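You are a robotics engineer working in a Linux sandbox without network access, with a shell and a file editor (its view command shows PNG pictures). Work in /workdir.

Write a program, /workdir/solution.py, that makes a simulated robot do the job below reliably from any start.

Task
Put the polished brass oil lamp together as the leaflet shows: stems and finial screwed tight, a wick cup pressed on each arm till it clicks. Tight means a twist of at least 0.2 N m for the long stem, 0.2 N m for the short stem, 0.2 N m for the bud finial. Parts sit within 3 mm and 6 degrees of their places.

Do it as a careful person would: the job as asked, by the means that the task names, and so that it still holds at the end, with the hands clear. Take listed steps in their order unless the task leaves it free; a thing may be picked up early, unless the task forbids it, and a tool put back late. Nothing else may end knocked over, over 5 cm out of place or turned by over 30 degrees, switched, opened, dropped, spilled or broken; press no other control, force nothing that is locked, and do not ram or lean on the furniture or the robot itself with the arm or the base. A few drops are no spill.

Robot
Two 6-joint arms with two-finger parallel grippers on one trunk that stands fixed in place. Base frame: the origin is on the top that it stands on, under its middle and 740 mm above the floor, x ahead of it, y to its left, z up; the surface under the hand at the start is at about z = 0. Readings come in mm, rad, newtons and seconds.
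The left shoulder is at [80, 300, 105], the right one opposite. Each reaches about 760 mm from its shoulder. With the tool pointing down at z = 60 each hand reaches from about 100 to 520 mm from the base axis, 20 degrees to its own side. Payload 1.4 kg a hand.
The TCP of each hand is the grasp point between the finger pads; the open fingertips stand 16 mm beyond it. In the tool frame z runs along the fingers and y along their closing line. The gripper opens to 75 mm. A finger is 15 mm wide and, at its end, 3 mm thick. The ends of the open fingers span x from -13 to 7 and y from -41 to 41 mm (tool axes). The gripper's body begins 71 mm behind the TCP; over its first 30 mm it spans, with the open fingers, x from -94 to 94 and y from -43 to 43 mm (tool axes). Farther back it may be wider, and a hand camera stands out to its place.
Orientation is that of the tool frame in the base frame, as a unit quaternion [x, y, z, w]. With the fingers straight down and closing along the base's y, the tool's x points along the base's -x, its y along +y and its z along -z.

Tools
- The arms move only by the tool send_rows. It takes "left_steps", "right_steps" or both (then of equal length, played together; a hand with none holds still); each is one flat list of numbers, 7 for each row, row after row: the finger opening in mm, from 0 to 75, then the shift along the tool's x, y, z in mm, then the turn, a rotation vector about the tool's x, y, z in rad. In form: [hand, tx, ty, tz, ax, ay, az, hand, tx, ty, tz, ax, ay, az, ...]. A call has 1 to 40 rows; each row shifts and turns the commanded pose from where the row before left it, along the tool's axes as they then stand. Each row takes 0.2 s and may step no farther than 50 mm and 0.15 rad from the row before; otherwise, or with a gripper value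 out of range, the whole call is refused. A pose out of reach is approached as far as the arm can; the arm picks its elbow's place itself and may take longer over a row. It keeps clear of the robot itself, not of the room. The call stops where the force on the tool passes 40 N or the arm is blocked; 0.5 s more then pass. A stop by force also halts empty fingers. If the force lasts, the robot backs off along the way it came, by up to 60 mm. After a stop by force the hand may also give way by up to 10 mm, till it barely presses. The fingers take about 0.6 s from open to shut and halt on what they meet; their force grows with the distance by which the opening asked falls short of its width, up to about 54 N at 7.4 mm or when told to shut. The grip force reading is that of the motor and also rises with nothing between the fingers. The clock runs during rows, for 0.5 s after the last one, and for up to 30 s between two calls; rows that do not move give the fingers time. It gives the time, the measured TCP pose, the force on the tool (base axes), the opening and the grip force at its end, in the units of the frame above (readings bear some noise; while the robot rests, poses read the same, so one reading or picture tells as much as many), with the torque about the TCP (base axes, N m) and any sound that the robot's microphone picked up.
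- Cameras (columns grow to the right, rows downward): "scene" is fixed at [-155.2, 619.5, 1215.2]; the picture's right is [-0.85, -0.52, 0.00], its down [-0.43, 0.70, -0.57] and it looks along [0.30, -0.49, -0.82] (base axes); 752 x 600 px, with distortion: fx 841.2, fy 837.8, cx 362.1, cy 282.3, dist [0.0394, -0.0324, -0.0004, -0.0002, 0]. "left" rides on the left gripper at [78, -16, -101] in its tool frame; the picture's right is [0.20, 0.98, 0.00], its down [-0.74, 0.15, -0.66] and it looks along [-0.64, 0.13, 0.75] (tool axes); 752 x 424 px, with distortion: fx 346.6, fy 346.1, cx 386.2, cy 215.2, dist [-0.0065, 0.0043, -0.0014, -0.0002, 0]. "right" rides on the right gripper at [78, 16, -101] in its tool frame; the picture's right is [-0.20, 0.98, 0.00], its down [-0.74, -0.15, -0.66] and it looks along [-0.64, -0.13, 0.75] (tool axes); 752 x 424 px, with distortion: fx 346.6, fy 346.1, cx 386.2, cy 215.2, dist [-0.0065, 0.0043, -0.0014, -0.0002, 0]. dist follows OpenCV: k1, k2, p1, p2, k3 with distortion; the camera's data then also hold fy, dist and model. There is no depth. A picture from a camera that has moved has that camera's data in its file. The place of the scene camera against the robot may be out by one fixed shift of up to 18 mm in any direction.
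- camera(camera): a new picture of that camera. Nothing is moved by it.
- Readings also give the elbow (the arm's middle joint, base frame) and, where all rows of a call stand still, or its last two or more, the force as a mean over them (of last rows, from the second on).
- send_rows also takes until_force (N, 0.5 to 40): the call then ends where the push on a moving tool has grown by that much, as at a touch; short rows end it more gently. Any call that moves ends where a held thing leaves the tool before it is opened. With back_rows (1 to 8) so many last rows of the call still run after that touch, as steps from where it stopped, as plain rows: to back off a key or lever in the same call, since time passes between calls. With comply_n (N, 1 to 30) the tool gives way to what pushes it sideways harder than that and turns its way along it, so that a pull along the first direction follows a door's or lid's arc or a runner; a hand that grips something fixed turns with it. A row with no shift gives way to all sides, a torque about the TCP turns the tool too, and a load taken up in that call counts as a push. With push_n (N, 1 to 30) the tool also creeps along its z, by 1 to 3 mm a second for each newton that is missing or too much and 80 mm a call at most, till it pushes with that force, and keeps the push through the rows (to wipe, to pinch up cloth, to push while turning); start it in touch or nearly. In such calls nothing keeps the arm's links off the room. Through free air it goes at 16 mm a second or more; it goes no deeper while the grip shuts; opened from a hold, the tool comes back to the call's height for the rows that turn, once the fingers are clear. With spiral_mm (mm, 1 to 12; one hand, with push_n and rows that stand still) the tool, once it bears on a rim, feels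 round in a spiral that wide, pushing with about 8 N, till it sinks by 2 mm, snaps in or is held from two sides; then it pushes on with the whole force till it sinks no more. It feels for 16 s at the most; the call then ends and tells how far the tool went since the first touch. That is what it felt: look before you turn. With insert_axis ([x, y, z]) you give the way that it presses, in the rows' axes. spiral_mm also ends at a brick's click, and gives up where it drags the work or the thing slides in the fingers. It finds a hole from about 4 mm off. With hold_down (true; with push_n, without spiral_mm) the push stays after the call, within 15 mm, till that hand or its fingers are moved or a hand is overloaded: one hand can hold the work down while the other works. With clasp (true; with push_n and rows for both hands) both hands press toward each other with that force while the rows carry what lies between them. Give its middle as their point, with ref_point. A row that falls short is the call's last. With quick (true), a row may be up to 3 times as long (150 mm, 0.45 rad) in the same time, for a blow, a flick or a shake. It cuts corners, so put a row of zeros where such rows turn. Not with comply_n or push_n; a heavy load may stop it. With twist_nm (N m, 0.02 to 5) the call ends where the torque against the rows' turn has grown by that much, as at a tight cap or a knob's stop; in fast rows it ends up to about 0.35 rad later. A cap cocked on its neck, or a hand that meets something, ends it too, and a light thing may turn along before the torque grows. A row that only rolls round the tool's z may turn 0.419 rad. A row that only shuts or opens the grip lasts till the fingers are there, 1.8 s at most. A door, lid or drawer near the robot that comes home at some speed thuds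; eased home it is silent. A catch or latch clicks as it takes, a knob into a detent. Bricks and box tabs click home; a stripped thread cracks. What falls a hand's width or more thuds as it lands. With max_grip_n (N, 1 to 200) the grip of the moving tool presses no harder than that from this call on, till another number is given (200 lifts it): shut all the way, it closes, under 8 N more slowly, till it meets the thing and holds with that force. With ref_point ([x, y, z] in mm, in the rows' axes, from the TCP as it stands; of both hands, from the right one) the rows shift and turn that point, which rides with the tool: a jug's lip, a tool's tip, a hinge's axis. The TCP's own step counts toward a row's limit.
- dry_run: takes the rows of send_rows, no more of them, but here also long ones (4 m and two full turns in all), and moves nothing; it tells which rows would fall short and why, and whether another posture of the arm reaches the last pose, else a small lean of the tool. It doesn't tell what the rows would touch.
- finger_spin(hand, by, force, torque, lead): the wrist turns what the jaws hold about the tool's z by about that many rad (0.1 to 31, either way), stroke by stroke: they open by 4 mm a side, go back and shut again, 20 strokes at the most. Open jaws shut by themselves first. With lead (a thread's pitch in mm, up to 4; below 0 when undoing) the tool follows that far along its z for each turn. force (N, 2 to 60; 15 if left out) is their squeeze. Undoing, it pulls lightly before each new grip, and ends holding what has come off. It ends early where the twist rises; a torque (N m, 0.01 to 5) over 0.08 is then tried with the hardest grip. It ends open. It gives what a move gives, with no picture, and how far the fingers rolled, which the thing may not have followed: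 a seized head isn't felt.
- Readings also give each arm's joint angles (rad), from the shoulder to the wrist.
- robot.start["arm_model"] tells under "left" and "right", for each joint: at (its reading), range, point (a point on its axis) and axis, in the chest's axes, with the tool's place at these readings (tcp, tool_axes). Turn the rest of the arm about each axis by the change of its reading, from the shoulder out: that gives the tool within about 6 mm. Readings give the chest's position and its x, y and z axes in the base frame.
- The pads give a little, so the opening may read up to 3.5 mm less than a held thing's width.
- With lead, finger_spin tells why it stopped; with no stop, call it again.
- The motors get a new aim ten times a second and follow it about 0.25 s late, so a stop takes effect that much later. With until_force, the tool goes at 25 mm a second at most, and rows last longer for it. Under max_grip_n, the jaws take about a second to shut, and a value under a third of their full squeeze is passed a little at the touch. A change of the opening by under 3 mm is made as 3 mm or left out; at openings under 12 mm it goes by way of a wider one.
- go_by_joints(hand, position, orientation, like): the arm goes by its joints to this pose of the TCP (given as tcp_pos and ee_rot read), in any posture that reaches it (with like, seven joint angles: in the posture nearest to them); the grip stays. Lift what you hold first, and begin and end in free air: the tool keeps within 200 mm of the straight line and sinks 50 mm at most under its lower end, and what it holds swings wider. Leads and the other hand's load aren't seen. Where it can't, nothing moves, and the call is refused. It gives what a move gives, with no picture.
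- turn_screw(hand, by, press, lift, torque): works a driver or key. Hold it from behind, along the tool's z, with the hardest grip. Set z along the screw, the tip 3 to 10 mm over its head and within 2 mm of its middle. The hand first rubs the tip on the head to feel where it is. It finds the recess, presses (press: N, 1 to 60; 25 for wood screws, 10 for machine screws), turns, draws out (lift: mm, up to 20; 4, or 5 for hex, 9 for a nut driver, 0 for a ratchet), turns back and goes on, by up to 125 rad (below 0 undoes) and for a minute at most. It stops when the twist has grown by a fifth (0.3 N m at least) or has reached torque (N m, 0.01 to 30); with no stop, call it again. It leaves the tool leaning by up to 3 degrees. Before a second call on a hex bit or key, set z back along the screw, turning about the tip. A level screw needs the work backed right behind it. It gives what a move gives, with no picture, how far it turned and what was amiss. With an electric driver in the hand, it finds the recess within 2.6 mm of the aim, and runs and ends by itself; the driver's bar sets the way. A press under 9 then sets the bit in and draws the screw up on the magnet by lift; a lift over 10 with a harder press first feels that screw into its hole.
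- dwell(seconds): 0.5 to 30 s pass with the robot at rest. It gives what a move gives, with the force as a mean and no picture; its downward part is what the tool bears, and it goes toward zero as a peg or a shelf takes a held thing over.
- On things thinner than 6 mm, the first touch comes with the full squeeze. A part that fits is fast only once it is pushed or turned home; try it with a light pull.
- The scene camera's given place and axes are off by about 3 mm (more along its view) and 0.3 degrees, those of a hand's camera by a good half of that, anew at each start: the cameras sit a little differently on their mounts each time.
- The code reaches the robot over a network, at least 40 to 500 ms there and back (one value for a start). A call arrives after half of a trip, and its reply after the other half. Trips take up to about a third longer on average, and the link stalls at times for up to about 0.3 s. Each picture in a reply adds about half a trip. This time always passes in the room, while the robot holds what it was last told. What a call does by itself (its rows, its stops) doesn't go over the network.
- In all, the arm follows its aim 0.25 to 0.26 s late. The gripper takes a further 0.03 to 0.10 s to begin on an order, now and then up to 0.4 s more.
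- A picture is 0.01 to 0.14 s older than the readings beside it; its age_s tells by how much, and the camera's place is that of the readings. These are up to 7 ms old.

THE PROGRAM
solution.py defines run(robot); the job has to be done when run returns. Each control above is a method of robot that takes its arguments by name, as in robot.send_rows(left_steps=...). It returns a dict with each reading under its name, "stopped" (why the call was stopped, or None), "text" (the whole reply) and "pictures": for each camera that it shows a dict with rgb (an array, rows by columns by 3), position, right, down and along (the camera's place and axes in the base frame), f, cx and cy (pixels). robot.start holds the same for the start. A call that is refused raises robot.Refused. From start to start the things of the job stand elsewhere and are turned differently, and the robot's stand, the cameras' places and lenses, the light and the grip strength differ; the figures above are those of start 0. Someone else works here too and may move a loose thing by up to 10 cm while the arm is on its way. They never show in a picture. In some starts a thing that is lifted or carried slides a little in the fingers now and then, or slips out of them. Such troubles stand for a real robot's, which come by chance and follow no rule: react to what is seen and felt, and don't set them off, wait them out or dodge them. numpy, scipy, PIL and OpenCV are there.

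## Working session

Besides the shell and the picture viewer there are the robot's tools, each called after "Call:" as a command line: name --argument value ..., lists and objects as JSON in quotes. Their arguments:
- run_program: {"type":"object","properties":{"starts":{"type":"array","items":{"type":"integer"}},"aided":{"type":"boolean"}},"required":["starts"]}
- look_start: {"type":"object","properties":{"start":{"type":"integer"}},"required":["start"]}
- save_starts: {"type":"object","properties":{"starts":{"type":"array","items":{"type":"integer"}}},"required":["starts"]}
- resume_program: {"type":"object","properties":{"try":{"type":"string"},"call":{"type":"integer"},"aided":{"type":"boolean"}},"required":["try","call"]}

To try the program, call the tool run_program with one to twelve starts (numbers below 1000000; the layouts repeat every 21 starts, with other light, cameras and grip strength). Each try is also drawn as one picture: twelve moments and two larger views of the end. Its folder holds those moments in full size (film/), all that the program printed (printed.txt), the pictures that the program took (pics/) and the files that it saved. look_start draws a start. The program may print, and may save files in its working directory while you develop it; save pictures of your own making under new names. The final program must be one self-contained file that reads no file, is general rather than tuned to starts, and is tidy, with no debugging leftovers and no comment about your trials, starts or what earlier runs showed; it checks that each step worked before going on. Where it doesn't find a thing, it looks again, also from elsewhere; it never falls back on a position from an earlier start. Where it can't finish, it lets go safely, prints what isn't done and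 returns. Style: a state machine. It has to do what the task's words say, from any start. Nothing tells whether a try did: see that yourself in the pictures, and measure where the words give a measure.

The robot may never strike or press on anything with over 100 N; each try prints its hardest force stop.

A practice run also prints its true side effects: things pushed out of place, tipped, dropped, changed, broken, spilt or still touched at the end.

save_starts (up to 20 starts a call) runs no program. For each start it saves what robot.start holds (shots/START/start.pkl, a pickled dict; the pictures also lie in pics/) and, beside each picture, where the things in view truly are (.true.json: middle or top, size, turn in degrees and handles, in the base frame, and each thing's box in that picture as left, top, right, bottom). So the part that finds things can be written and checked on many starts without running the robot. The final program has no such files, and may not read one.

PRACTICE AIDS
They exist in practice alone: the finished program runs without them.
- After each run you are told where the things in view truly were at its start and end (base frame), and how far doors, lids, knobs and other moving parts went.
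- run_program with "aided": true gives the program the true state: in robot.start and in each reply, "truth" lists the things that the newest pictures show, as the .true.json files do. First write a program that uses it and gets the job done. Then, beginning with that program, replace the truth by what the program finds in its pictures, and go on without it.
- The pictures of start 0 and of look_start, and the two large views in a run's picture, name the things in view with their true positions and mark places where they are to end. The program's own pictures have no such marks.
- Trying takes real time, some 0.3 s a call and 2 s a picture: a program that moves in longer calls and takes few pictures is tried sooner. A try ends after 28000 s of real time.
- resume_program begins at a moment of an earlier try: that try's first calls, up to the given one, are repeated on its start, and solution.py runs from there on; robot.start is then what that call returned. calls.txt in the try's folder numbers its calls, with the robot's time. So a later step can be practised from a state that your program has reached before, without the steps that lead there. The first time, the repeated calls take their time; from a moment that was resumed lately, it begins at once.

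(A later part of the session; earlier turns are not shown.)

```bash
cd /workdir; cat src/e_world.py
```

```text
LEAFLET_WIDTH, LEAFLET_DEPTH, LEAFLET_HEIGHT, LEAFLET_LEAN = 420.0, 193.0, 265.0, 0.577


def resting_sigma(pose, across, yaw):
    """Uncertainty of a part on the table, given that of its place and its direction."""
    if 0.1 < tilt_of(pose) < 3:
        return [across, across, 0.7, 0.015, 0.015, yaw]
    return [across, across, 0.25, 0.002, 0.002, yaw]


class World:
    """What the cameras have shown so far."""

    def __init__(self, robot):
        self.robot = robot
        self.belief = Belief()
        self.hands = {side: Hand(self.belief, side) for side in SIDES}
        self.scene_camera = None
        self.parts = []
        self.foot = None
        self.leads = []                 # places of brass that has not been recognised
        self.bad_poses = []             # tool poses at which something has gone wrong
        self.dropped = set()            # kinds of which one has fallen
        self.leaflet, self.leaflet_pixel, self.leaflet_evidence = None, None, -1.0
        self.scene_table = False        # where the scene camera has shown the table
        self.table_axes = np.eye(2)
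        self.table_corners = (STAND[:, None, :2] + circle(60, 0, 8)[:, :2]).reshape(-1, 2)
        self.last_scene = None
        self.unseen = np.zeros((0, 3))  # places on the table that a search has still to look at

    def loose(self, kind=None):
        return [part for part in self.parts if not part.parent and part is not self.foot and kind in (None, part.kind)]

    def sure_parts(self):
        return [part for part in self.parts if part.sure]

    def lamp(self, name=None):
        """The foot and what is on it."""
        return [part for part in self.parts if (part is self.foot or isinstance(part.parent, Part)) and name in (None, part.kind.name)]

    def forget(self, part):
        self.parts.remove(part)
        self.belief.remove(part)

    def spread(self, frame, against, point):
        """Jacobian and covariance of one frame's pose against another, about a point."""
        jacobian = frame.jacobian(point) - against.jacobian(point)
        return jacobian, jacobian @ self.belief.cov @ jacobian.T

    def take_picture(self, name):
        data = self.robot.camera(camera=name)["pictures"][name]
        if name == "scene" and not self.scene_camera:
            pose = shift(data["position"])
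            pose[:3, :3] = Rotation.from_matrix(np.c_[data["right"], data["down"], data["along"]]).as_matrix()
            self.scene_camera = Frame(self.belief, None, pose, [10, 10, 10, 0.006, 0.006, 0.006])
        picture = Picture(data, self.scene_camera if name == "scene" else self.hands[name].camera, list(self.hands.values()))
        if name == "scene":
            self.last_scene = picture
        self._find_table(picture)
        return picture

    def look(self, name):
        """Takes a picture and brings everything up to date. Returns the parts that were found in it."""
        picture = self.take_picture(name)
        seen = self._track(picture) + self._discover(picture)
        if len(self.unseen):
            self.unseen = self.unseen[[not self._in_view(picture, place, 0.85, cover)
                                       for cover in [picture.cover(self.lamp())] for place in self.unseen]]
        return seen

    def _in_view(self, picture, place, detail, cover):
        around = place + circle(25, 0, 6)
        return (picture.detail(place) > detail and self._steep(picture, place) and picture.inside(picture.pixels(place))
                and not picture.hidden(around).any() and not sample(cover, picture.pixels(around)).all())

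    def _measure(self, picture, part, new=False):
        jacobian, cov = self.spread(part, picture.camera, part.centre)
        fit = picture.fit(part.kind, part.pose, 2 * cov, picture.cover(other for other in self.parts if other is not part))
        if fit.good:
            if new:
                part.loosen([60, 60, 0, 0, 0, 0])
            surprise = fit.twist @ np.linalg.pinv(cov, 1e-12) @ fit.twist
            trust = min(1.0, 12 / (6 + surprise))
            self.belief.update(jacobian, trust * fit.information, trust * fit.pull)
        return fit

    def _track(self, picture):
        def prominence(part):
            rim = apply(part.pose, circle(part.kind.radius, part.kind.height / 2, 8))
            return part.kind.size * picture.detail(part.centre) * (0.1 + np.mean(~picture.hidden(rim)))

        seen = []
        for part in sorted(self.sure_parts(), key=prominence, reverse=True):
            detail = picture.detail(part.centre)
            if detail * part.kind.size < 10 or detail < 0.6 and picture.camera is not self.scene_camera:
                continue
            fit = self._measure(picture, part)
            if fit.good:
                seen.append(part)
            elif not part.parent and fit.score < 0.5 and fit.shown > 0.3:
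                area = picture.cover([part]) > 0
                gone = area.any() and picture.table[area].mean() > 0.4
                if part is self.foot:
                    part.loosen(gone * np.array([35, 35, 0, 0, 0, 0.3]))
                elif gone or fit.shown > 0.7 and detail > 1.1 and self._steep(picture, part.centre):
                    self.forget(part)
                    self.leads.append(part.centre)
        return seen

    @staticmethod
    def _steep(picture, point):
        return unit(origin(picture.camera.pose) - point)[2] > 0.33

    def _blobs(self, picture):
        """Patches of brass on the table that no known part explains, the largest first, with their places."""
        brass = (picture.brass > 0.5) & ~grown(picture.cover(self.parts), 3)
        count, labels, stats, middles = cv2.connectedComponentsWithStats(shrunk(grown(brass, 1), 1).astype(np.uint8))
        for label in 1 + np.argsort(-stats[1:, cv2.CC_STAT_AREA]):
            place = picture.at_height(middles[label], 10)
            reach = min(norm(place - origin(hand.parent.pose)) for hand in self.hands.values())
            if (stats[label, cv2.CC_STAT_AREA] > 170 * picture.detail(place) ** 2 and reach < 770
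                    and self.from_edge(place) > -150 and self._steep(picture, place)):
                blob = labels == label
                if picture.table[grown(blob, 4) & ~grown(blob, 2)].mean() > 0.3:
                    borders = cv2.findContours(blob.astype(np.uint8), cv2.RETR_EXTERNAL, cv2.CHAIN_APPROX_NONE)[0]
                    yield cv2.drawContours(blob.astype(np.uint8), borders, -1, 1, -1) > 0, place

    def _discover(self, picture):
        """Recognises the brass that no sure part explains. Guesses are dropped where this picture shows more."""
        cover = picture.cover(self.sure_parts())
        self.leads = [lead for lead in self.leads if not self._in_view(picture, lead, 0.9, cover)]
        for part in self.loose():
            if not part.sure and self._in_view(picture, part.centre, min(1.1 * part.detail, 1.05), cover):
                self.forget(part)
        found = []
        for blob, place in self._blobs(picture):
            others = picture.cover(self.parts)
            if others[blob].mean() > 128:
                continue
            fitted = Counter(part.kind.name for part in self.parts if part.parent or part is self.foot)
            kinds = [kind for name, kind in KINDS.items() if fitted[name] < (5 if name == "cup" else 1)]
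            quality, kind, pose, shown = picture.recognise(blob, others, kinds, self.dropped)
            likely = quality > 0.72 and shown > 0.4
            sure = (quality > 0.82 and shown > (0.6 if kind.size > 110 or quality > 0.97 else 0.85)
                    and picture.detail(place) * kind.size > (48 if 50 < kind.size < 110 else 38))
            if sure or likely and self._vacant(place, 0):
                found.append(self._add(picture, kind, pose, sure))
            elif self._vacant(place, 10) and all(norm(place - lead) > 40 for lead in self.leads):
                self.leads.append(place)
        return [part for part in found if part in self.parts]

    def _vacant(self, place, margin):
        return all(norm((place - part.centre)[:2]) > part.kind.size / 2 + margin for part in self.parts if not part.parent)

    def _add(self, picture, kind, pose, sure):
        part = Part(self.belief, kind, laid(pose, rest_of(kind, pose)), resting_sigma(pose, 8, 0.1))
        part.sure, part.detail = sure, picture.detail(part.centre)
        for other in self.loose():
            twin = sure and other.kind is kind and kind.name != "cup"
            overlap = 0.8 * min(kind.radius, other.kind.radius) if other.sure else kind.radius + 8
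            if twin or norm((other.centre - part.centre)[:2]) < overlap:
                self.forget(other)
                self.leads.append(other.centre)
        self.parts.append(part)
        self.leads = [lead for lead in self.leads if self._vacant(lead, 10)]
        if sure:
            self._measure(picture, part, new=True)
            if kind.name == "foot":
                self.foot = part
        return part

    def _find_table(self, picture):
        """The table is taken to be a rectangle round all that was seen of it, turned to follow its edges."""
        places = np.stack(np.meshgrid(np.arange(-600, 1400, 10), np.arange(-1200, 1200, 10), [0]), -1)[:, :, 0]
        pixels, from_scene = picture.pixels(places), picture.camera is self.scene_camera
        redness = sample(picture.redness * picture.table, pixels) * picture.inside(pixels)
        redness *= from_scene or unit(origin(picture.camera.pose) - places)[..., 2] > 0.68
        if not redness.any():
            return
        table = grown(shrunk(redness > 0.6 * np.percentile(redness[redness > 0], 80), 3), 3)
        _, labels, stats, _ = cv2.connectedComponentsWithStats(table.astype(np.uint8))
        table &= stats[labels, cv2.CC_STAT_AREA] > (300 if from_scene else 80)
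        points = np.vstack([places[table][:, :2], self.table_corners])
        self.table_corners = points[ConvexHull(points).vertices]
        if from_scene:
            self.scene_table |= table & picture.inside(pixels, 25)

            def on_edges(axes):
                along, ends = places[self.scene_table][:, :2] @ axes, self.table_corners @ axes
                return ((along < ends.min(0) + 25) | (along > ends.max(0) - 25)).sum()

            self.table_axes = max(spin("z", np.arange(-45, 45) * DEG)[:, :2, :2], key=on_edges)

    def from_edge(self, points):
        """How far points are inside the edge of the table."""
        along, ends = points[..., :2] @ self.table_axes, self.table_corners @ self.table_axes
        return np.minimum(along - ends.min(0), ends.max(0) - along).min(-1)

    def find_leaflet(self):
        """Searches the last scene picture for the leaflet, and keeps the best find of all pictures."""
        def best(candidates, count):
            poses = spin("z", candidates[:, 0] * DEG) @ shift(candidates[:, [1, 2, 0]] * (1, 1, 0))
            evidence = np.concatenate([self._leaflet_evidence(poses[i:i + 800]) for i in range(0, len(poses), 800)])
            order = np.argsort(-evidence)[:count]
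            return candidates[order], poses[order[0]], evidence[order[0]]

        candidates = best(np.stack(grid(np.arange(-70, 71, 5), np.arange(380, 760, 14), np.arange(-560, 561, 40)), -1), 40)[0]
        for step in (1, 1, 0.5, 0.25):
            around = np.stack(grid([-2.5, 0, 2.5], [-12, -5, 0, 5, 12], [-20, 0, 20]), -1) * step
            candidates, pose, evidence = best((candidates[:, None] + around).reshape(-1, 3), 20)
        if evidence > self.leaflet_evidence:
            self.leaflet, self.leaflet_evidence = pose, evidence
            self.leaflet_pixel = self.last_scene.pixels(origin(pose))

    def leaflet_pose(self):
        """The middle of the leaflet's lower edge, with x pointing into it."""
        return shift(self.last_scene.at_height(self.leaflet_pixel, 0) - origin(self.leaflet)) @ self.leaflet

    def _leaflet_evidence(self, poses):
        """How well the leaflet's pale, leaning sheet at each pose stands out in the last scene picture."""
        picture = self.last_scene
        across, up = np.linspace(-1, 1, 11) * (LEAFLET_WIDTH / 2 - 15), np.linspace(20, LEAFLET_HEIGHT - 20, 4)
        border = np.array([(0, y, 0, 0, -1) for y in across] + [(LEAFLET_HEIGHT, y, 1, 0, 1) for y in across[::2]]
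                          + [(z, side * LEAFLET_WIDTH / 2, 1, side, 0) for z in up for side in (-1, 1)])
        z, y, free, out_y, out_z = border.T
        edge, outward = np.c_[LEAFLET_LEAN * z, y, z], 11 * np.c_[LEAFLET_LEAN * out_z, out_y, out_z]
        shown = ~picture.hidden(apply(poses, edge).reshape(-1, 3)).reshape(len(poses), -1)
        inner, outer = (picture.pixels(apply(poses, edge + sign * outward)) for sign in (-1, 1))
        pale = np.log(cv2.morphologyEx(picture.rgb[..., 2], cv2.MORPH_CLOSE, np.ones((5, 5))) + 10)
        step = np.clip((sample(pale, inner) - sample(pale, outer)) / 0.2, -0.3, 1)
        table = picture.table.astype(np.float32)
        return (shown * step * (1 - sample(table, inner)) * np.maximum(free, sample(table, outer))).mean(1)
```

```bash
cd /workdir; cat src/f_arm.py
```

```text
# ------------------------------------------------------------------------------------------------------ motion

OVERHANG = 140.0                        # farther beyond the table's edge there may be a wall
MOST_BIAS = 15.0                        # how far the command may lead the hand to make up for friction and sag


class Trouble(Exception):
    """A step did not go as planned."""


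class NoWay(Trouble):
    """A motion was not begun because it cannot be carried out."""


class Blocked(Trouble):
    """A motion was cut short."""


class Slipped(Trouble):
    """The held part has left the fingers."""


def part_balls(kind):
    """Balls (x, y, z, radius) that fill a part."""
    balls = []
    for radius, bottom, top in kind.cylinders:
        if radius > 25:
            size = min((top - bottom) / 2 + 3, 11)
            balls += [(*p, size) for p in circle(radius - size + 2, (bottom + top) / 2, 18)]
            balls += [(*p, size) for p in circle(radius / 2, (bottom + top) / 2, 8)]
        else:
            count = int((top - bottom) / 18) + 1
            balls += [(0, 0, bottom + (top - bottom) * (i + 0.5) / count, radius) for i in range(count)]
    return np.array(balls)


def part_cylinders(kind, pose):
    """Upright cylinders (x, y, radius, bottom, top) round a part."""
    if tilt_of(pose) < 0.2:
        return [(*origin(pose)[:2], r, pose[2, 3] + bottom, pose[2, 3] + top) for r, bottom, top in kind.cylinders]
    balls = part_balls(kind)
    return [(x, y, r, z - r, z + r) for (x, y, z), r in zip(apply(pose, balls[:, :3]), balls[:, 3] + 1)]


def distances(points, others):
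    return np.sqrt(np.abs((points ** 2).sum(-1)[..., None] - 2 * points @ others.T + (others ** 2).sum(-1)))


class Room:
    """The obstacles that one arm has to keep clear of, as they stand now."""

    def __init__(self, arm, without=(), alone=False, extra=()):
        world, self.arm = arm.world, arm
        self.things = np.array([*extra] + [c for part in world.parts if part not in without and part is not arm.load
                                for c in part_cylinders(part.kind, part.pose)]
                               + [(x, y, 30, 0, 30 if world.foot else 95) for x, y, _ in world.leads]).reshape(-1, 5)
        self.to_leaflet = inverse(world.leaflet_pose())
        self.other = None if alone else arm.other.balls(arm.other.hand.read, arm.other.opening, arm.other.load)

    def clearance(self, q, opening, load=None, low=False):
        """Least distance to any obstacle for each set of joint angles. With low, fingertips may touch the table."""
        if len(q) > 200:
            return np.concatenate([self.clearance(q[i:i + 200], opening, load, low) for i in range(0, len(q), 200)])
        centres, radii = self.arm.balls(q, opening, load)

        def from_cylinders(cylinders):
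            across = distances(centres[..., :2], cylinders[:, :2]) - cylinders[:, 2]
            up = np.maximum(cylinders[:, 3] - centres[..., 2:], centres[..., 2:] - cylinders[:, 4])
            return np.where((across > 0) & (up > 0), np.hypot(across, up), np.maximum(across, up)).min(-1, initial=500)

        table, stand = centres[..., 2].copy(), (from_cylinders(STAND) - 8 + radii) / 2
        table[:, LINK_BALLS:LINK_BALLS + FINGERTIP_BALLS] += 40 * low
        stand[:, :UPPER_ARM_BALLS] = 500
        own = norm(centres[:, LINK_BALLS:, None] - centres[:, None, :UPPER_ARM_BALLS]) - radii[:UPPER_ARM_BALLS]
        stand[:, LINK_BALLS:] = np.minimum(stand[:, LINK_BALLS:], own.min(-1))
        x, y, z = np.moveaxis(apply(self.to_leaflet, centres), -1, 0)
        leaflet = np.max([(LEAFLET_LEAN * z - x - 8) / np.hypot(1, LEAFLET_LEAN), np.abs(y) - LEAFLET_WIDTH / 2 - 15,
                          z - LEAFLET_HEIGHT - 10, x - LEAFLET_DEPTH], 0)
        gaps = np.min([from_cylinders(self.things), table, stand, leaflet, self.arm.world.from_edge(centres) + OVERHANG], 0)
        if self.other:
            gaps = np.minimum(gaps, (distances(centres, self.other[0]) - self.other[1]).min(-1) - 30)
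        return (gaps - radii).min(-1)

    def route(self, start, goal, rng):
        """Joint angles of the corners of a free path, with as wide a berth as can be had."""
        for berth, tries in ((25, 120), (12, 300), (7, 700)):
            path = Router(self, np.array([start, goal]), berth, rng).search(tries)
            if path:
                return path[1:]
        raise NoWay("there is no free path")


class Router:
    """Grows a tree of free postures from each end of a way until the two meet."""

    def __init__(self, room, ends, berth, rng):
        self.room, self.arm, self.ends, self.berth, self.rng = room, room.arm, ends, berth, rng
        self.at_ends = room.clearance(ends, self.arm.opening, self.arm.load)

    def free_line(self, a, b):
        """The postures from a toward b as far as they are free, and whether that is all the way."""
        line = np.linspace(a, b, 2 + int(norm((b - a) * JOINT_REACH) / 11))
        for first in range(1, len(line), 16):
            q = line[first:first + 16]
            needed = (self.at_ends - 1.5 + 1.4 * self.berth * distances(q, self.ends)).min(1, initial=self.berth)
            free = self.room.clearance(q, self.arm.opening, self.arm.load) > needed
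            if not free.all():
                return line[:first + free.argmin()], False
        return line, True

    def random_posture(self, near):
        arm, rng = self.arm, self.rng
        between = self.ends[0] + rng.uniform(-0.1, 1.1) * (self.ends[1] - self.ends[0])
        swing = between[0] + rng.normal(0, 0.3)
        high = shift(towards(swing) * rng.uniform(200, 450) + rng.uniform(150, 400) * Z) @ attitude(swing, rng.uniform(0.4, 1.3))
        choices = [backward(high), between + rng.normal(0, 0.25, 6), near + rng.normal(0, 50, 6) / JOINT_REACH,
                   arm.solve(shift(rng.normal(0, 45, 3) + 50 * Z) @ arm.pose_at(near))]
        return np.clip(choices[rng.integers(4)], JOINT_MIN + 0.03, JOINT_MAX - 0.03)

    def search(self, tries):
        if self.free_line(*self.ends)[1]:
            return list(self.ends)
        trees = [[[end]] for end in self.ends]          # for each posture of a tree, the path to it

        def extend(tree, target):
            path = tree[norm((np.array([path[-1] for path in tree]) - target) * JOINT_REACH).argmin()]
            line, reached = self.free_line(path[-1], target)
            if len(line) > 1:
                tree.append(path + [line[-1 if reached else (len(line) * 3) // 4]])
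            return len(line) > 1, reached

        for attempt in range(tries):
            tree, other = trees[attempt % 2], trees[1 - attempt % 2]
            if extend(tree, self.random_posture(tree[self.rng.integers(len(tree))][-1]))[0] and extend(other, tree[-1][-1])[1]:
                return self.shortened(trees[0][-1] + trees[1][-1][-2::-1])
        return None

    def shortened(self, path):
        for _ in range(3):
            for i in range(len(path) - 2, 0, -1):
                before, here, after = path[i - 1:i + 2]
                nearer = (before + 3 * here + after) / 5
                if self.free_line(before, after)[1]:
                    del path[i]
                elif self.free_line(nearer, before)[1] and self.free_line(nearer, after)[1]:
                    path[i] = nearer
        return path


def slack(q):
    """How far joint angles are from their nearest limit."""
    return (np.minimum(q - JOINT_MIN, JOINT_MAX - q)).min(-1)


class Arm:
    """Moves one arm. Joint angles are those of the readings, poses are true ones as far as they are known."""

    def __init__(self, robot, world, side):
        self.robot, self.world, self.side, self.hand = robot, world, side, world.hands[side]
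        self.rng = np.random.default_rng(0)
        self.other = self.load = None
        self.push = np.zeros(3)         # force that the hand is to put on what it touches
        self.heard = ""
        self.in_step = True             # whether the commanded pose is known exactly
        self.read(robot.start)
        self.opening = min(self.width, 75)
        self._restart()

    def read(self, reply):
        self.reply = reply
        q = np.array(reply[self.side + "_joint angles"])[[0, 1, 3, 4, 5, 6]] - (0, 0, 0, 0, np.pi / 2, 0)
        q[[0, 4, 5]] *= -SIDES[self.side]
        self.width = reply[self.side + "_gripper_width"]
        self.force = np.array(reply[self.side + "_contact_force"])
        self.torque = np.array(reply[self.side + "_wrist_torque"])
        self.hand.follow(q, round(self.width))

    def _restart(self):
        """Goes on from a command that equals the readings."""
        self.goal = self.sent = self.hand.read
        self.bias = np.zeros(6)

    def solve(self, pose):
        return backward(inverse(self.hand.parent.pose) @ pose) - self.hand.joints + self.hand.read

    def pose_at(self, q):
        return self.hand.parent.pose @ forward(q + self.hand.joints - self.hand.read)[0]

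    @property
    def aim(self):
        return self.pose_at(self.goal)

    def balls(self, q, opening, load):
        """Centres and radii of balls that fill the links, the hand and its load."""
        base = self.hand.parent.pose
        tool, joints = forward(q + self.hand.joints - self.hand.read)
        links, link_radii = link_balls(joints)
        balls = hand_balls(self.side, round(self.width if load else opening))
        if load:
            carried = part_balls(load.kind)
            balls = np.vstack([balls, np.c_[apply(load.local, carried[:, :3]), carried[:, 3]]])
        return apply(base, np.concatenate([links, apply(tool, balls[:, :3])], -2)), np.r_[link_radii, balls[:, 3]]

    def give(self, q, force):
        """How far the soft joints have to be commanded beyond q for the hand to exert a force."""
        return joint_torques(q, origin(forward(q)[0]), force) / STIFFNESS

    def carry(self, part):
        self.load, self.hand.mass = part, part.kind.mass if part else 0.0

    def send(self, path, **options):
        """Runs through joint angles, one row for each. Returns whether a stop asked for in options came."""
        force = self.push + 9.81 * self.hand.mass * Z
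        commands = [self.sent]
        for q in [self.sent] * int(slack(self.sent) < 0.005) + [q + self.bias + self.give(q, force) for q in path]:
            q = np.clip(q, JOINT_MIN + 0.01, JOINT_MAX - 0.01)
            step = inverse(forward(commands[-1])[0]) @ forward(q)[0]
            count = 1 + int(max(norm(origin(step)) / 42, norm(turn_vector(step)) / 0.13))
            commands += list(np.linspace(commands[-1], q, count + 1)[1:])
        poses = forward(np.array(commands))[0]
        steps = inverse(poses[:-1]) @ poses[1:]
        rows = np.c_[np.full(len(steps), self.opening), origin(steps), turn_vector(steps)]
        self.goal, self.sent = path[-1], commands[-1]
        for first in range(0, len(rows), 40):
            reply = self.robot.send_rows(**{self.side + "_steps": rows[first:first + 40].ravel().tolist()}, **options)
            self.read(reply)
            self.other.read(reply)
            self.heard += str(reply.get("heard", ""))
            short = [key for key in reply if "out of reach" in key]
            if reply["stopped"] or short:
                return self._stopped(reply["stopped"] or str(reply[short[0]]), "torque grew" in str(reply["stopped"]))
        if self.load and self.width < 6:
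            raise Slipped(f"the {self.load.kind.title} slipped out of the fingers")
        return False

    def _stopped(self, reason, expected):
        aim = self.aim
        self._restart()
        self.in_step = "now the measured" in reason
        if "left the tool" in reason:
            raise Slipped(f"the {self.load.kind.title if self.load else 'part'} slipped out of the fingers")
        if not expected:
            self.world.bad_poses.append(aim)
            raise Blocked(reason)
        return True

    def line(self, pose, step=12.0, swing=0.08, **options):
        """Goes straight to a pose."""
        start = self.aim
        move, twist = origin(pose) - origin(start), turn_vector(pose @ inverse(start))
        count = 1 + int(max(norm(move) / step, norm(twist) / swing))
        return self.through([shift(move * s) @ about(origin(start), turn(twist * s)) @ start
                             for s in np.arange(1, count + 1) / count], **options)

    def through(self, poses, **options):
        path = self.solve(np.array(poses))
        if slack(path).min() < -0.01:
            raise NoWay("a pose is out of reach")
        return self.send(path, **options)

    def settle(self, tolerance=1.0, tries=6, point=(0, 0, 0)):
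        """Makes up for friction and sag until a point of the hand is where it is meant to be.
        Returns whether the hand is free to go there."""
        before = np.inf
        for attempt in range(tries):
            error = norm((apply(self.aim, point) - apply(self.hand.pose, point)) * (1, 1, 0.6))
            if error < tolerance:
                break
            if error > max(5, 0.75 * before):
                return False
            before = error
            bias = np.clip(self.bias + (0.9 if attempt == 0 else 0.7) * (self.goal - self.hand.read), -0.1, 0.1)
            self.bias = bias / max(1, norm(origin(self.pose_at(self.goal + bias)) - origin(self.aim)) / MOST_BIAS)
            self.send([self.goal])
        return True

    def relax(self):
        """Takes the strain out of an arm that leans on something."""
        self.push, self.bias = np.zeros(3), np.zeros(6)
        self.send([self.hand.read])

    def grip(self, opening):
        if abs(opening - self.opening) > 2:
            self.opening = opening
            self.send([self.goal])

    def swing_to(self, q):
        """Goes straight to joint angles, starting and ending gently."""
        share = np.linspace(0, 1, 9)[:, None]
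        poses = forward(self.goal + share * (q - self.goal))[0]
        steps = inverse(poses[:-1]) @ poses[1:]
        count = 2 + int(max(norm(origin(steps)).sum() / 28, norm(turn_vector(steps)).sum() / 0.085))
        share = np.cumsum(np.minimum(np.minimum(np.arange(count), np.arange(count)[::-1]) + 1, 3))
        self.send(self.goal + (share / share[-1])[:, None] * (q - self.goal))

    def travel(self, pose):
        """Goes to a pose round all obstacles."""
        goal = self.solve(pose)
        if slack(goal) < -0.01:
            raise NoWay("a pose is out of reach")
        if norm(goal - self.goal) > 0.03:
            self.bias = self.bias * bool(self.load)
            for q in Room(self).route(self.goal, goal, self.rng):
                start = self.goal
                try:
                    self.swing_to(q)
                except Blocked:
                    back = start - self.goal
                    self.swing_to(self.goal + back * 40 / max(40, norm(back * JOINT_REACH)))
                    raise

    def lift(self, height):
        self.line(shift(height * Z) @ self.aim)

    def yields_to(self, pull):
        """Pulls lightly upward and tells whether the hand follows."""
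        self.relax()
        before = self.hand.pose[2, 3]
        self.push = pull * Z
        self.send([self.goal] * 3)
        log("pull", self.hand.pose[2, 3] - before)  # DEV
        risen = self.hand.pose[2, 3] - before > 1.5 * pull
        self.relax()
        return risen

    def resting(self, outward=25 * DEG):
        swing = outward * SIDES[self.side]
        return backward(shift(210 * towards(swing) + 260 * Z) @ attitude(swing, 45 * DEG))

    def park(self):
        self.travel(self.pose_at(self.resting()))
        if not self.load:
            self.grip(75)
        if not self.in_step:
            self.in_step = True
            self.read(self.robot.go_by_joints(hand=self.side, position=list(self.reply[self.side + "_tcp_pos"]),
                                              orientation=list(self.reply[self.side + "_ee_rot"]),
                                              like=list(self.reply[self.side + "_joint angles"])))
            self._restart()
```

```bash
cd /workdir; cat src/g_plan.py
```

```text
# ---------------------------------------------------------------------------------------------------- planning

# Where a part is gripped when it stands and when it lies (height on its axis), the opening that this reads as,
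# the best pitch of the fingers against its axis, and how far out toward the fingertips it is held.
Grip = namedtuple("Grip", "standing lying width pitch reach", defaults=[0])
GRIPS = {
    "foot": Grip(55, 55, 7, 35), "dish": Grip(22, 15, 23.5, 35), "large": Grip(19, 13, 39.5, 35),
    "long": Grip(44, 6, 28.5, 62), "ring": Grip(26, 18, 24.5, 35), "small": Grip(18, 10, 28.5, 35),
    "short": Grip(36, 6, 26.5, 65), "star": Grip(23, 16, 23.5, 42), "finial": Grip(18, 6, 26.5, 68),
    "cup": Grip(21, 17, 35.3, 38, 7),
}
PITCHES = np.r_[np.arange(-175, 180, 10), 49, 52, 128, 131]
STANDOFF = 42.0

Grasp = namedtuple("Grasp", "cost arm pitch hold opening")      # hold: the pose of the part in the tool frame


class Seat(namedtuple("Seat", "base local depth")):
    """A part's pose on another part, and how far above that it comes free of the rod or peg."""

    @property
    def pose(self):
        return self.base.pose @ self.local

    @property
    def standoff(self):
        """The shift from the seat to where a part is clear of the lamp."""
        return shift((self.depth + 22) * Z + (origin(self.pose) - origin(self.base.pose)) * (0.4, 0.4, 0))


def open_width(kind, on_lamp=False):
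    return GRIPS[kind.name].width + (13 if on_lamp else 22)


def strain(room, poses, opening, least, low=False):
    """Cost of passing through each row of tool poses: it grows near joint limits, obstacles and earlier trouble."""
    q = room.arm.solve(poses)
    spare = slack(q).min(1)
    cost, reached = np.full(len(q), np.inf), spare > 0.04
    if reached.any():
        gap = room.clearance(q[reached].reshape(-1, 6), opening, None, low).reshape(-1, q.shape[1]).min(1)
        cost[reached] = np.where(gap > least, 3 * np.exp(-spare[reached] / 0.13) + 5 * np.exp(-gap / 10)
                                 + 0.15 * norm(q[reached, 0, 4:]), np.inf)
    for bad in room.arm.world.bad_poses:
        cost += 2 * np.exp(-norm(norm((poses - bad) / (0.35, 0.35, 0.35, 60)))).max(1)
    return cost


def holds(kind, pitches, rest):
    """Poses of a resting part in the tool frame, for pitches of the fingers against its axis in degrees."""
    grip = GRIPS[kind.name]
    point = grip.standing * Z - grip.reach * X if rest.tilt < 0.1 else grip.lying * Z
    return inverse(shift(point) @ attitude(0, np.asarray(pitches) * DEG))


def grasp_poses(kind, pose, pitches):
    """Tool poses that grip a resting part with the fingertips clear of the table, their pitches and how awkward
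    they are. If no pitches are given, grasps that lean or take another place on the part are among them."""
    grip, rest, plain = GRIPS[kind.name], rest_of(kind, pose), pitches is not None
    if rest.lying:
        spins, leans, aside = [0, np.pi], np.arange(-32, 33, 8) * DEG, kind.screwed * (grip.standing - grip.lying) * Z
    else:
        spins = sum(grid((np.arange(5) + 0.5) * FIFTH, [-0.15, 0, 0.15])) if kind.name == "ring" else np.arange(24) * 15 * DEG
        leans, aside = [0], (grip.reach - 7) * X
    spins, pitches, leans, moved = grid(spins, pitches, [0], [0]) if plain else grid(spins, PITCHES, leans, range(1 + aside.any()))
    poses = laid(pose, rest) @ spin("z", spins + leans) @ shift(moved[:, None] * aside) @ inverse(holds(kind, pitches, rest))
    down = poses[:, 2, 2] < -np.cos(56 * DEG)
    poses, half = poses[down], grip.width / 2 + 5
    lowest = apply(poses, FINGER[:4, [0, 2, 1]] * (1, 0, 1))[..., 2].min(1) - half * np.abs(poses[:, 2, 1])
    back = np.maximum(0, 1 - lowest) / poses[:, 2, 2]
    return poses @ shift(back[:, None] * Z), pitches[down], (10 * leans ** 2 + moved * (6 if aside[2] else 1))[down]


def backed_off(poses, share=1.0):
    """Tool poses drawn back from a grasp on the table: up and toward the wrist, in the plane of the fingers."""
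    way, across = STANDOFF * Z - 20 * poses[..., :3, 2] * (1, 1, 0), poses[..., :3, 1]
    return shift(share * (way - across * (way * across).sum(-1, keepdims=True))) @ poses


def approach(poses, count=4):
    return np.stack([backed_off(poses, share) for share in np.linspace(0, 1, count)], 1)


def squared(hold, kind):
    """A hold as the closing fingers make it: the part's axis in the middle between them."""
    axis = unit(hold[:3, 2] * (1, 0, 1))
    hold = shift(-hold[1, 3] * Y) @ about(origin(hold), turn(np.cross(hold[:3, 2], axis))) @ hold
    return hold @ spin("z", -np.arctan2(hold[1, 0], hold[1, 1])) if kind.round else hold


def grasps(room, kind, pose, pitches=None, least=1.0):
    """The best way for an arm to pick up a resting part, for each pitch that allows it."""
    poses, pitches, awkward = grasp_poses(kind, pose, pitches)
    openings = open_width(kind) - np.array([0, 11])
    costs = np.array([strain(room, approach(poses), opening, least, low=True) + 2 * i for i, opening in enumerate(openings)])
    cost = costs.min(0) + awkward
    best = [np.argmin(np.where(pitches == pitch, cost, np.inf)) for pitch in np.unique(pitches[np.isfinite(cost)])]
    return [Grasp(cost[i], room.arm, pitches[i], inverse(poses[i]) @ pose, openings[costs[:, i].argmin()]) for i in best]


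def fitting_room(arm, kind, without=()):
    return Room(arm, [*without, *arm.world.lamp("ring" if kind.name == "cup" else "")], alone=True)


def best_fitting(room, kind, hold, seat, keyed):
    """The seat turned about its axis as suits the arm best, after the cost of that."""
    spins = np.arange(5) * FIFTH if keyed else np.arange(90) * 4 * DEG
    poses = seat.pose @ spin("z", spins)
    stages = [poses, shift((seat.depth + 15) * Z) @ poses, seat.standoff @ poses] + [poses @ spin("z", -55 * DEG)] * kind.screwed
    tools = np.stack(stages, 1) @ inverse(hold)
    cost = strain(room, tools, open_width(kind, True), -3)
    if kind.name == "cup":
        for i in np.flatnonzero(np.isfinite(cost)):
            q = room.arm.solve(tools[i, 0])
            cost[i] += 20 * max(0, -slack(q + room.arm.give(q, -32 * Z)))
    return cost.min(), seat._replace(local=seat.local @ spin("z", spins[cost.argmin()]))


def fitting_costs(arms, kind, seats):
    """For each arm and pitch that can bring a part to one of the seats, how hard that is."""
    costs = {}
    for arm in arms:
        room = fitting_room(arm, kind)
        for pitch in PITCHES[(PITCHES > 10) & (PITCHES < (90 if kind.screwed else 55))]:
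            cost = min(best_fitting(room, kind, holds(kind, pitch, kind.usual_rest), seat, False)[0] for seat in seats)
            if np.isfinite(cost):
                costs[arm, pitch] = cost + ((pitch - GRIPS[kind.name].pitch) / 15) ** 2
    return costs


def direct_grasps(found, costs):
    """Those grasps after which a part can be fitted without being put down again, the best first."""
    return sorted((grasp._replace(cost=grasp.cost + costs[grasp.arm, grasp.pitch] - min(costs.values()))
                   for grasp in found if (grasp.arm, grasp.pitch) in costs), key=lambda grasp: grasp.cost)


def best_stroke(room, point, opening):
    """First and last direction and the pitch of the fingers for turning something at a point."""
    yaws = heading(point - origin(room.arm.hand.parent.pose)) + np.arange(-60, 61, 5) * DEG
    best = (0.0, None)
    for pitch in np.array([55, 60, 50, 65, 70]) * DEG:
        free = strain(room, (shift(point) @ attitude(yaws, np.full(len(yaws), pitch)))[:, None], opening, -2) < 9
        for a, b in np.flatnonzero(np.diff(np.r_[0, free, 0])).reshape(-1, 2):
            if yaws[b - 1] - yaws[a] > best[0] + 0.1:
                best = (yaws[b - 1] - yaws[a], (yaws[b - 1], yaws[a], pitch))
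    if best[0] < 0.5:
        raise Trouble("there is no room to turn the hand")
    return best[1]


def segment_distance(points, a, b):
    along = np.clip((points - a) @ (b - a) / max((b - a) @ (b - a), 1e-6), 0, 1)
    return norm((points - a - along[..., None] * (b - a))[..., :2])


def free_spots(world, part, lane):
    """Places on the table where a part is out of the way of the others and of the lane that the lamp needs."""
    spots = np.stack(grid(np.arange(140, 540, 25), np.arange(-550, 551, 25), [0]), -1).astype(float)
    gap = np.min([segment_distance(spots, *lane) - 95, norm(spots - lane[1]) - 125]
                 + [norm((spots - other.centre)[:, :2]) - other.kind.size / 2 for other in world.loose() if other is not part]
                 + [norm((spots - lead)[:, :2]) - 40 for lead in world.leads]
                 + [norm(spots[:, :2] - post[:2]) - 130 for post in STAND]
                 + [-apply(inverse(world.leaflet_pose()), spots)[:, 0]], 0) - part.kind.size / 2
    good = (gap > 25) & (world.from_edge(spots) > part.kind.size / 2 + 40)
    return spots[good], gap[good]


def resting_poses(kind, spots, rest):
    """A part resting at each spot, turned in every direction: one row of poses for a spot."""
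    yaws, signs = grid(np.arange(16) * np.pi / 8, [1, -1] if rest.lying else [1])
    poses = spin("z", yaws) @ spin("y", signs * rest.tilt)
    return shift(spots[:, None] + rest.height * Z - poses[:, :3, 2] * (1, 1, 0) * kind.height / 2) @ poses


def best_put_down(world, arm, part, hold, lane, costs):
    """Cost and pose for putting a held part down: near by and ready for a direct grasp."""
    kind = part.kind
    rooms = [Room(each, [part], alone=True) for each in (arm, arm.other)]
    spots, gaps = free_spots(world, part, lane)
    poses, rough = [], []
    for rest in kind.rests:
        rows = resting_poses(kind, spots, rest)
        poses.append(rows.reshape(-1, 4, 4))
        spare = np.max([slack(each.solve(approach(poses[-1] @ flip @ inverse(holds(kind, pitch, rest)), 2))).min(1)
                        - 0.1 * (extra - min(costs.values())) for (each, pitch), extra in costs.items()
                        for flip in spin("z", np.array([0, np.pi]))], 0).reshape(rows.shape[:2])
        if not rest.lying:
            spare[:] = spare.max(1, keepdims=True)
        cost = norm(spots - part.centre) / 300 + 3 * np.exp(-gaps / 30) + (rest.tilt - kind.usual_rest.tilt) ** 2
        rough.append((cost[:, None] + 3 * np.exp(-np.maximum(spare, -0.1) / 0.13)).ravel())
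    poses, rough = np.concatenate(poses), np.concatenate(rough)
    tools = approach(poses @ inverse(squared(hold, kind)), 3)
    spare = slack(arm.solve(tools)).min(1)
    usable = np.flatnonzero((spare > 0.06) & (tools[:, 0, 2, 2] < -np.cos(57 * DEG)))
    order = usable[np.argsort((rough + 3 * np.exp(-np.maximum(spare, 0) / 0.13))[usable])][:600]
    cost = rough[order] + strain(rooms[0], tools[order], open_width(kind), 4, low=True)
    best, tried = (np.inf, None), []
    for i in np.argsort(cost):
        pose = poses[order[i]]
        if cost[i] + 0.5 >= best[0] or len(tried) == 40:
            break
        if not any(np.allclose(pose[:, 2:], other[:, 2:], atol=0.01) for other in tried):
            tried.append(pose)
            found = [grasp for room in rooms for grasp in grasps(room, kind, pose, [pitch for each, pitch in costs if each is room.arm])]
            total = cost[i] + min([grasp.cost for grasp in direct_grasps(found, costs)] + [10])
            best = (total, pose) if total < best[0] else best
    return best


def view_poses(room, point, distance, elevation, beyond):
    """Costs and tool poses from which the hand's camera sees a point, that many rad beyond the fingertips.
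    For a steep view the hand is rolled about the line of sight."""
    arm = room.arm
    bearing, camera = heading(point - origin(arm.hand.parent.pose)), origin(arm.hand.camera.local)
    yaw, down, far, roll = grid(np.arange(-75, 76, 25) * DEG, elevation + np.arange(-24, 25, 8) * DEG,
                                distance * np.array([0.85, 1, 1.2, 1.5, 1.9]), [-1.4, -1, 1, 1.4] if elevation > 1 else [0])
    ray = apply(spin("y", beyond), unit(-camera))
    tools = attitude(bearing + yaw, 52 * DEG - beyond - down) @ [turn(ray * angle) for angle in roll]
    sight = tools[:, :3, :3] @ ray
    tools = shift(point - sight * far[:, None] - apply(tools, camera)) @ tools
    cost = strain(room, tools[:, None], arm.opening, 18)
    behind_post = [segment_distance(0 * Z, point * (1, 1, 0), eye * (1, 1, 0)) < 60 for eye in point - sight * far[:, None]]
    return cost + 4 * np.abs(np.log(far / distance)) + 3 * np.abs(down - elevation) + 5 * np.array(behind_post), tools
```

```bash
cd /workdir; sed -n 1,380p src/h_job.py
```

```text
# --------------------------------------------------------------------------------------------------------- job

ORDER = ["dish", "large", "long", "ring", "small", "short", "star", "finial"] + ["cup"] * 5
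# Heights on the lamp of each part's underside and of the tip of the rod that it goes on.
STACK = {"dish": (34.4, 91), "large": (54.5, 91), "long": (82.4, 91), "ring": (132.4, 185.3), "small": (156.3, 185.3),
         "short": (176.3, 185.3), "star": (214.3, 245.3), "finial": (236, 245.3)}
LAMP_CYLINDERS = [(60, 0, 45), (20, 45, 290), (87, 132, 168), (43, 214, 228)]
SITE = np.array([270.0, 0, 0])          # where both arms reach all of the lamp
# Twists in N m. The stems get more than the finial, or tightening that would turn them on, and the star with them.
SNUG, TIGHT = 0.15, 0.3
TWISTS = {"long": [0.45], "short": [0.6, 0.6], "finial": [0.38]}
CARRIED_ON = {"ring": 13 * DEG, "star": 2.3 * DEG}        # how far tightening what comes above turns these parts
THREAD = 1.25                           # mm for a turn
HARDEST_PUSH = 32                       # N


class Job:
    """The state machine. Each state is a method that returns the next state."""

    def __init__(self, robot):
        self.robot, self.world = robot, World(robot)
        self.arms = left, right = [Arm(robot, self.world, side) for side in SIDES]
        left.other, right.other = right, left
        self.rng = np.random.default_rng(0)
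        self.todo = [KINDS[name] for name in ORDER]
        self.arm, self.part, self.seat = left, None, None
        self.site = None                # where the foot is to stand; None once it is there
        self.steps, self.failures = Counter(), Counter()
        self.inspected, self.cleared = [], []
        self.corrections = 0            # how often the part has been gripped again on the lamp
        self.twists = dict(TWISTS)
        self.bumped = False             # whether the last trouble may have shifted the lamp

    def run(self):
        state = self.survey
        while state:
            state = self.step(state)

    @property
    def stage(self):
        return len(self.todo), self.site is None

    def step(self, state):
        """Runs one state. Too much trouble or too many states for one part lead to the end."""
        stage = self.stage
        self.steps[stage] += 1
        try:
            following = state()
        except (Trouble, self.robot.Refused) as trouble:
            print(f"{state.__name__}: {trouble}")
            self.failures[stage] += 1
            self.bumped = isinstance(trouble, Blocked)
            following = None if state == self.finish else self.recover
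        return following and (following if self.failures[stage] < 12 and self.steps[stage] < 100 else self.finish)

    # ---- looking

    def view(self, rooms, point, distance=250, elevation=50 * DEG, beyond=-12 * DEG, variety=0.0):
        """Looks at a point with the hand that can do so best."""
        options = [(cost + variety * self.rng.random(), room.arm, tool)
                   for room in rooms for cost, tool in zip(*view_poses(room, point, distance, elevation, beyond))]
        for cost, arm, tool in sorted(options, key=lambda option: option[0])[:3]:
            if np.isfinite(cost):
                try:
                    if not rooms[0].other:
                        arm.other.park()
                    arm.travel(tool)
                except NoWay:
                    continue
                return self.world.look(arm.side)
        return []

    def inspect(self, point):
        """Takes a near look at a place on the table, each time from somewhere else."""
        before = self.inspections(point)
        self.inspected.append(point)
        self.view([Room(arm, alone=True) for arm in self.arms], point, 230 if before else 250, variety=3.0 * bool(before))

    def inspections(self, point):
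        return sum(norm(point - other) < 40 for other in self.inspected)

    def clear_doubts(self):
        """Inspects all brass that has not been recognised for certain."""
        world = self.world
        for _ in range(30):
            doubts = [place for place in world.leads + [part.centre for part in world.loose() if not part.sure]
                      if self.inspections(place) < 3]
            if not doubts:
                break
            last = self.inspected[-1] if self.inspected else 600 * Y
            self.inspect(min(doubts, key=lambda place: norm(place - last)))

    def search(self, found):
        """Looks all over the table until something is found."""
        world = self.world
        for _ in range(3):
            for arm in self.arms:
                arm.park()
            places = np.stack(grid(np.arange(-120, 800, 50), np.arange(-900, 901, 50), [10]), -1).astype(float)
            reach = distances(places[:, :2], STAND[3:, :2]).min(1)
            x, y, _ = apply(inverse(world.leaflet_pose()), places).T
            world.unseen = places[(reach < 720) & (distances(places[:, :2], STAND[:, :2]).min(1) > 75)
                                  & ((x < -15) | (np.abs(y) > LEAFLET_WIDTH / 2)) & (world.from_edge(places) > 0)]
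            self.inspected = self.inspected[-1:]
            world.look("scene")
            self.clear_doubts()
            while len(world.unseen) and not found():
                last = self.inspected[-1] if self.inspected else SITE
                nearest = np.argmin(norm(world.unseen - last) + norm(world.unseen - SITE))
                place, world.unseen = world.unseen[nearest], np.delete(world.unseen, nearest, 0)
                self.inspect(place)
                self.clear_doubts()
            world.unseen = world.unseen[:0]
            if found():
                return
            for part in world.loose():
                part.sure, part.detail = False, 0.0
        self.failures[self.stage] += 12
        raise Trouble("a part is nowhere to be seen")

    def watch(self, point, elevation=20 * DEG, variety=0.0):
        """Brings the free hand to where it sees a point of the lamp."""
        return self.view([Room(self.arm.other)], point, 250, elevation, 0.0, variety + 0.3 * self.failures[self.stage])

    def look_with_both(self):
        return self.world.look(self.arm.other.side) + self.world.look(self.arm.side)

    def find_lamp(self, doubt):
        """Looks where the lamp stands after it may have been shifted by about that much."""
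        world = self.world
        for attempt in range(4):
            self.shaken(doubt)
            world.look("scene")
            rooms = [Room(arm, alone=True) for arm in self.arms if not arm.load]
            if world.foot in self.view(rooms, world.lamp()[-1].centre * (0, 0, 0.4) + origin(world.foot.pose), 330, 42 * DEG, variety=attempt):
                return
        raise Trouble("the lamp is not to be seen")

    def star_twist(self):
        """Looks from above how far the points of the star are turned anticlockwise from the arms of the ring."""
        (ring,), (star,) = map(self.world.lamp, ("ring", "star"))

        def twist():
            return wrap(heading((inverse(ring.local) @ star.local)[:3, 0]), FIFTH)

        for attempt in range(4):
            before = twist()
            self.shaken(1.0)
            star.loosen([0, 0, 0, 0, 0, 0.15])
            seen = self.view([Room(arm, alone=True) for arm in self.arms], star.centre, 215, 66 * DEG, variety=0.7 * attempt)
            log("twist", star in seen, ring in seen, twist() / DEG, _yaws())  # DEV
            if star in seen and ring in seen and abs(twist() - before) < 1.2 * DEG:
                break
        return twist()

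    # ---- getting ready

    def survey(self):
        world = self.world
        world.look("scene")
        world.find_leaflet()
        for arm in self.arms:
            world.take_picture(arm.side)
            swing = arm.goal[0]
            arm.swing_to(backward(shift(300 * towards(swing) + 200 * Z) @ attitude(swing, 25 * DEG)))
        for widest in (75, 25):
            for arm in self.arms:
                postures = np.array([arm.resting(outward * DEG) for outward in range(widest, 24, -10)])
                arm.swing_to(postures[np.argmax(np.minimum(Room(arm).clearance(postures, arm.opening), 25))])
            world.look("scene")
            world.find_leaflet()
        return self.take_stock

    def take_stock(self):
        world = self.world
        if not world.foot:
            self.search(lambda: world.foot)
        for arm in self.arms[::-1]:
            self.view([Room(arm, alone=True)], origin(world.foot.pose), 330, 42 * DEG)
        self.clear_doubts()
        start = origin(world.foot.pose) * (1, 1, 0)
        sites = SITE + np.stack(grid(np.arange(-30, 21, 10), np.arange(-40, 41, 10), [0]), -1)
        self.site = min(sites, key=lambda site: 60 * len(self.in_the_way(start, site)) + norm(site - SITE))
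        return self.make_room

    def in_the_way(self, start, end):
        def blocks(part):
            balls = part_balls(part.kind)
            centres = apply(part.pose, balls[:, :3])
            return (np.minimum(segment_distance(centres, start, end), norm(centres - end) - 22) - balls[:, 3]).min() < 90

        return list(filter(blocks, self.world.loose()))

    def lane(self):
        here = origin(self.world.foot.pose) * (1, 1, 0)
        return [here, here if self.site is None else self.site]

    def hemmed_in(self, part):
        """Whether the half-built lamp would make a part hard to grip when its turn comes."""
        if part in self.cleared or ORDER.index(part.kind.name) <= ORDER.index("ring") or norm(part.centre - self.site) > 230:
            return False
        rooms = [Room(arm, [part], alone=True, extra=[(*self.site[:2], *size) for size in LAMP_CYLINDERS]) for arm in self.arms]
        return all(grasp.cost > 3.2 for room in rooms for grasp in grasps(room, part.kind, part.pose))

    def make_room(self):
        """Takes away what lies between the foot and its site, and what lies too near to that."""
        self.world.look("scene")
        self.clear_doubts()
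        start, end = self.lane()
        there = norm(end - start) < 12
        parts = list(filter(self.hemmed_in, self.world.loose())) if there else self.in_the_way(start, end)
        if parts:
            self.part = parts[self.failures[self.stage] % len(parts)]
            self.cleared.append(self.part)
            return self.pick
        if not there:
            return self.slide_foot
        self.site = None
        return self.choose

    def slide_foot(self):
        world, foot = self.world, self.world.foot
        start, end = self.lane()
        height, opening = GRIPS["foot"].standing * Z, 40
        places = np.linspace(start, end, 3 + int(norm(end - start) / 8)) + height
        options = []
        for arm in self.arms:
            bearings = heading(places - origin(arm.hand.parent.pose))
            for aside, pitch in itertools.product((-0.4, 0, 0.4), (25, 35, 45)):
                turns = attitude(bearings + aside, np.full(len(places), pitch * DEG))
                stages = np.concatenate([shift(places) @ turns, (shift(places + 75 * Z) @ turns)[[0, -1]]])
                options.append((strain(Room(arm, [foot], alone=True), stages[None], opening, 3)[0], arm, turns))
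        cost, arm, turns = min(options, key=lambda option: option[0])
        if not np.isfinite(cost):
            raise Trouble("the foot cannot be brought within reach of both arms")
        self.arm = arm
        arm.other.park()
        arm.opening = 75
        arm.travel(shift(places[0] + 75 * Z) @ turns[0])
        for above in (50, 0):
            seen = foot in world.look(arm.side)
            if above and not seen or norm(self.lane()[0] - start) > 20:
                self.find_lamp(30)
                raise Trouble("the foot is not where it was seen")
            arm.opening = opening
            arm.line(shift(origin(foot.pose) + height + above * Z) @ turns[0])
        arm.settle(2)
        arm.grip(0)
        arm.push = 5 * unit(end - start)
        try:
            arm.through(shift(places) @ turns)
            while (end - origin(arm.hand.pose)) @ unit(end - start) > 5 and norm(arm.push) < 12:
                log("drag", origin(arm.hand.pose) - end, arm.force)  # DEV
                arm.push += 1.5 * unit(end - start)
                arm.send([arm.goal])
        finally:
            arm.relax()
            foot.put(None, shift(origin(arm.hand.pose) * (1, 1, 0)), resting_sigma(foot.local, 6, 0.01))
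            arm.grip(opening)
        arm.lift(65)
        self.find_lamp(0)
        return self.make_room

    # ---- fetching

    def choose(self):
        """Settles on the next part."""
        world = self.world
        if self.site is not None:
            return self.make_room
        if not self.todo:
            return self.look_over

        def candidates():
            return [part for part in world.loose(self.todo[0]) if part.sure]

        if not candidates():
            self.search(candidates)
        parts = sorted(candidates(), key=lambda part: norm(part.centre - world.foot.centre) + 500 * tilt_of(part.pose))
        self.part = parts[self.failures[self.stage] // 3 % len(parts)]
        return self.pick

    def seats(self, kind):
        """Where on the lamp a part may go."""
        foot, rings = self.world.foot, self.world.lamp("ring")
        if kind.name == "cup" and rings:
            pegs = spin("z", np.arange(5) * FIFTH) @ shift([ARM_LENGTH, 0, 13.8])
            return [Seat(rings[0], peg, 7.0) for peg in pegs
                    if all(norm(origin(peg) - origin(cup.local)) > 30 for cup in self.world.lamp("cup"))]
        bottom, tip = STACK[kind.name]
        yaw = heading(rings[0].local[:3, 0]) if rings else np.pi + heading(foot.centre) / 2 - heading(foot.pose[:3, 0])
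        yaw += CARRIED_ON.get(kind.name, 0)
        return [Seat(foot, shift(bottom * Z) @ spin("z", yaw), tip - bottom)]

    def due(self, kind):
        return self.site is None and kind in self.todo[:1]

    def fitting_costs(self, kind):
        usual = {(arm, pitch): 0.0 for arm in self.arms for pitch in PITCHES if abs(pitch - GRIPS[kind.name].pitch) < 8}
        return self.due(kind) and fitting_costs(self.arms, kind, self.seats(kind)) or usual

    def plan_grasp(self, part):
        """The best grasp, if there is one, and whether the part is to be fitted with it."""
        world, kind = self.world, part.kind
        for least in (1.0, -2.5):
            found = [grasp for arm in self.arms for grasp in grasps(Room(arm, [part], alone=True), kind, part.pose, None, least)]
            if found or not self.failures[self.stage]:
                break
        costs = self.fitting_costs(kind)
        direct = direct_grasps(found, costs) if self.due(kind) else []
        if direct and direct[0].cost < 6:
            return direct[0], True
        best, plan = (direct[0].cost, (direct[0], True)) if direct else (np.inf, (None, False))
        for tried, grasp in enumerate(sorted(found, key=lambda grasp: grasp.cost)):
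            if best < grasp.cost + 0.4 * tried:
                break
            cost = grasp.cost + best_put_down(world, grasp.arm, part, grasp.hold, self.lane(), costs)[0]
            if cost < best:
                best, plan = cost, (grasp, False)
        log("indirect", best, [d.cost for d in direct[:1]])  # DEV
        return plan

    def make_way(self):
        """Takes a fresh look at a part that cannot be gripped. If that doesn't help, a neighbour is taken away."""
        world, part = self.world, self.part
        print(f"the {part.kind.title} cannot be gripped where it lies")
        self.failures[self.stage] += 1
        self.inspect(part.centre)
        if part in world.parts and not self.plan_grasp(part)[0]:
            for other in sorted(world.loose(), key=lambda other: norm(other.centre - part.centre) + 60 * self.cleared.count(other)):
                if norm(other.centre - part.centre) < 220 and self.plan_grasp(other)[0]:
                    self.part = other
                    self.cleared.append(other)
                    return self.pick
        return self.choose

    def pick(self):
        world, part, kind = self.world, self.part, self.part.kind
        grasp, direct = self.plan_grasp(part)
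        if not grasp:
            return self.make_way
        log("grasp", kind.name, part.centre, grasp.arm.side, grasp.pitch, grasp.cost, direct, "lean", (part.pose @ inverse(grasp.hold))[2, 1] / DEG)  # DEV
        arm = self.arm = grasp.arm
        self.seat, planned = None, part.pose

        def tool(share):
            return backed_off(part.pose @ inverse(grasp.hold), share)

        def still_there():
            seen = part in world.look(arm.side)
            return part in world.parts and norm(origin(part.pose) - origin(planned)) < 20, seen

        arm.other.park()
        arm.opening = 75 if Room(arm).clearance(arm.solve(tool(1))[None], 75)[0] > 10 else grasp.opening
        arm.travel(tool(1))
        there, seen = still_there()
        if there:
            arm.opening = grasp.opening
            arm.line(tool(0.7))
            arm.settle(2.5)
            there, seen_again = still_there()
        if not there or not (seen or seen_again):
            if part in world.parts:
                part.sure, part.detail = False, 0.0
            world.bad_poses.append(arm.aim)
            raise Trouble(f"the {kind.title} is not where it was seen")
        arm.line(tool(0), step=6)
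        if arm.settle(1.2, tries=3) and still_there()[0]:
            arm.line(tool(0))
            if arm.settle(1.2, tries=4):
                self.take_hold()
                arm.line(backed_off(arm.aim))
                world.look(arm.side)
                return self.fit if direct else self.put_down
        world.bad_poses.append(arm.aim)
        raise Trouble(f"the fingers did not get round the {kind.title}")

    def close_on(self, part):
        arm = self.arm
        arm.grip(0)
```

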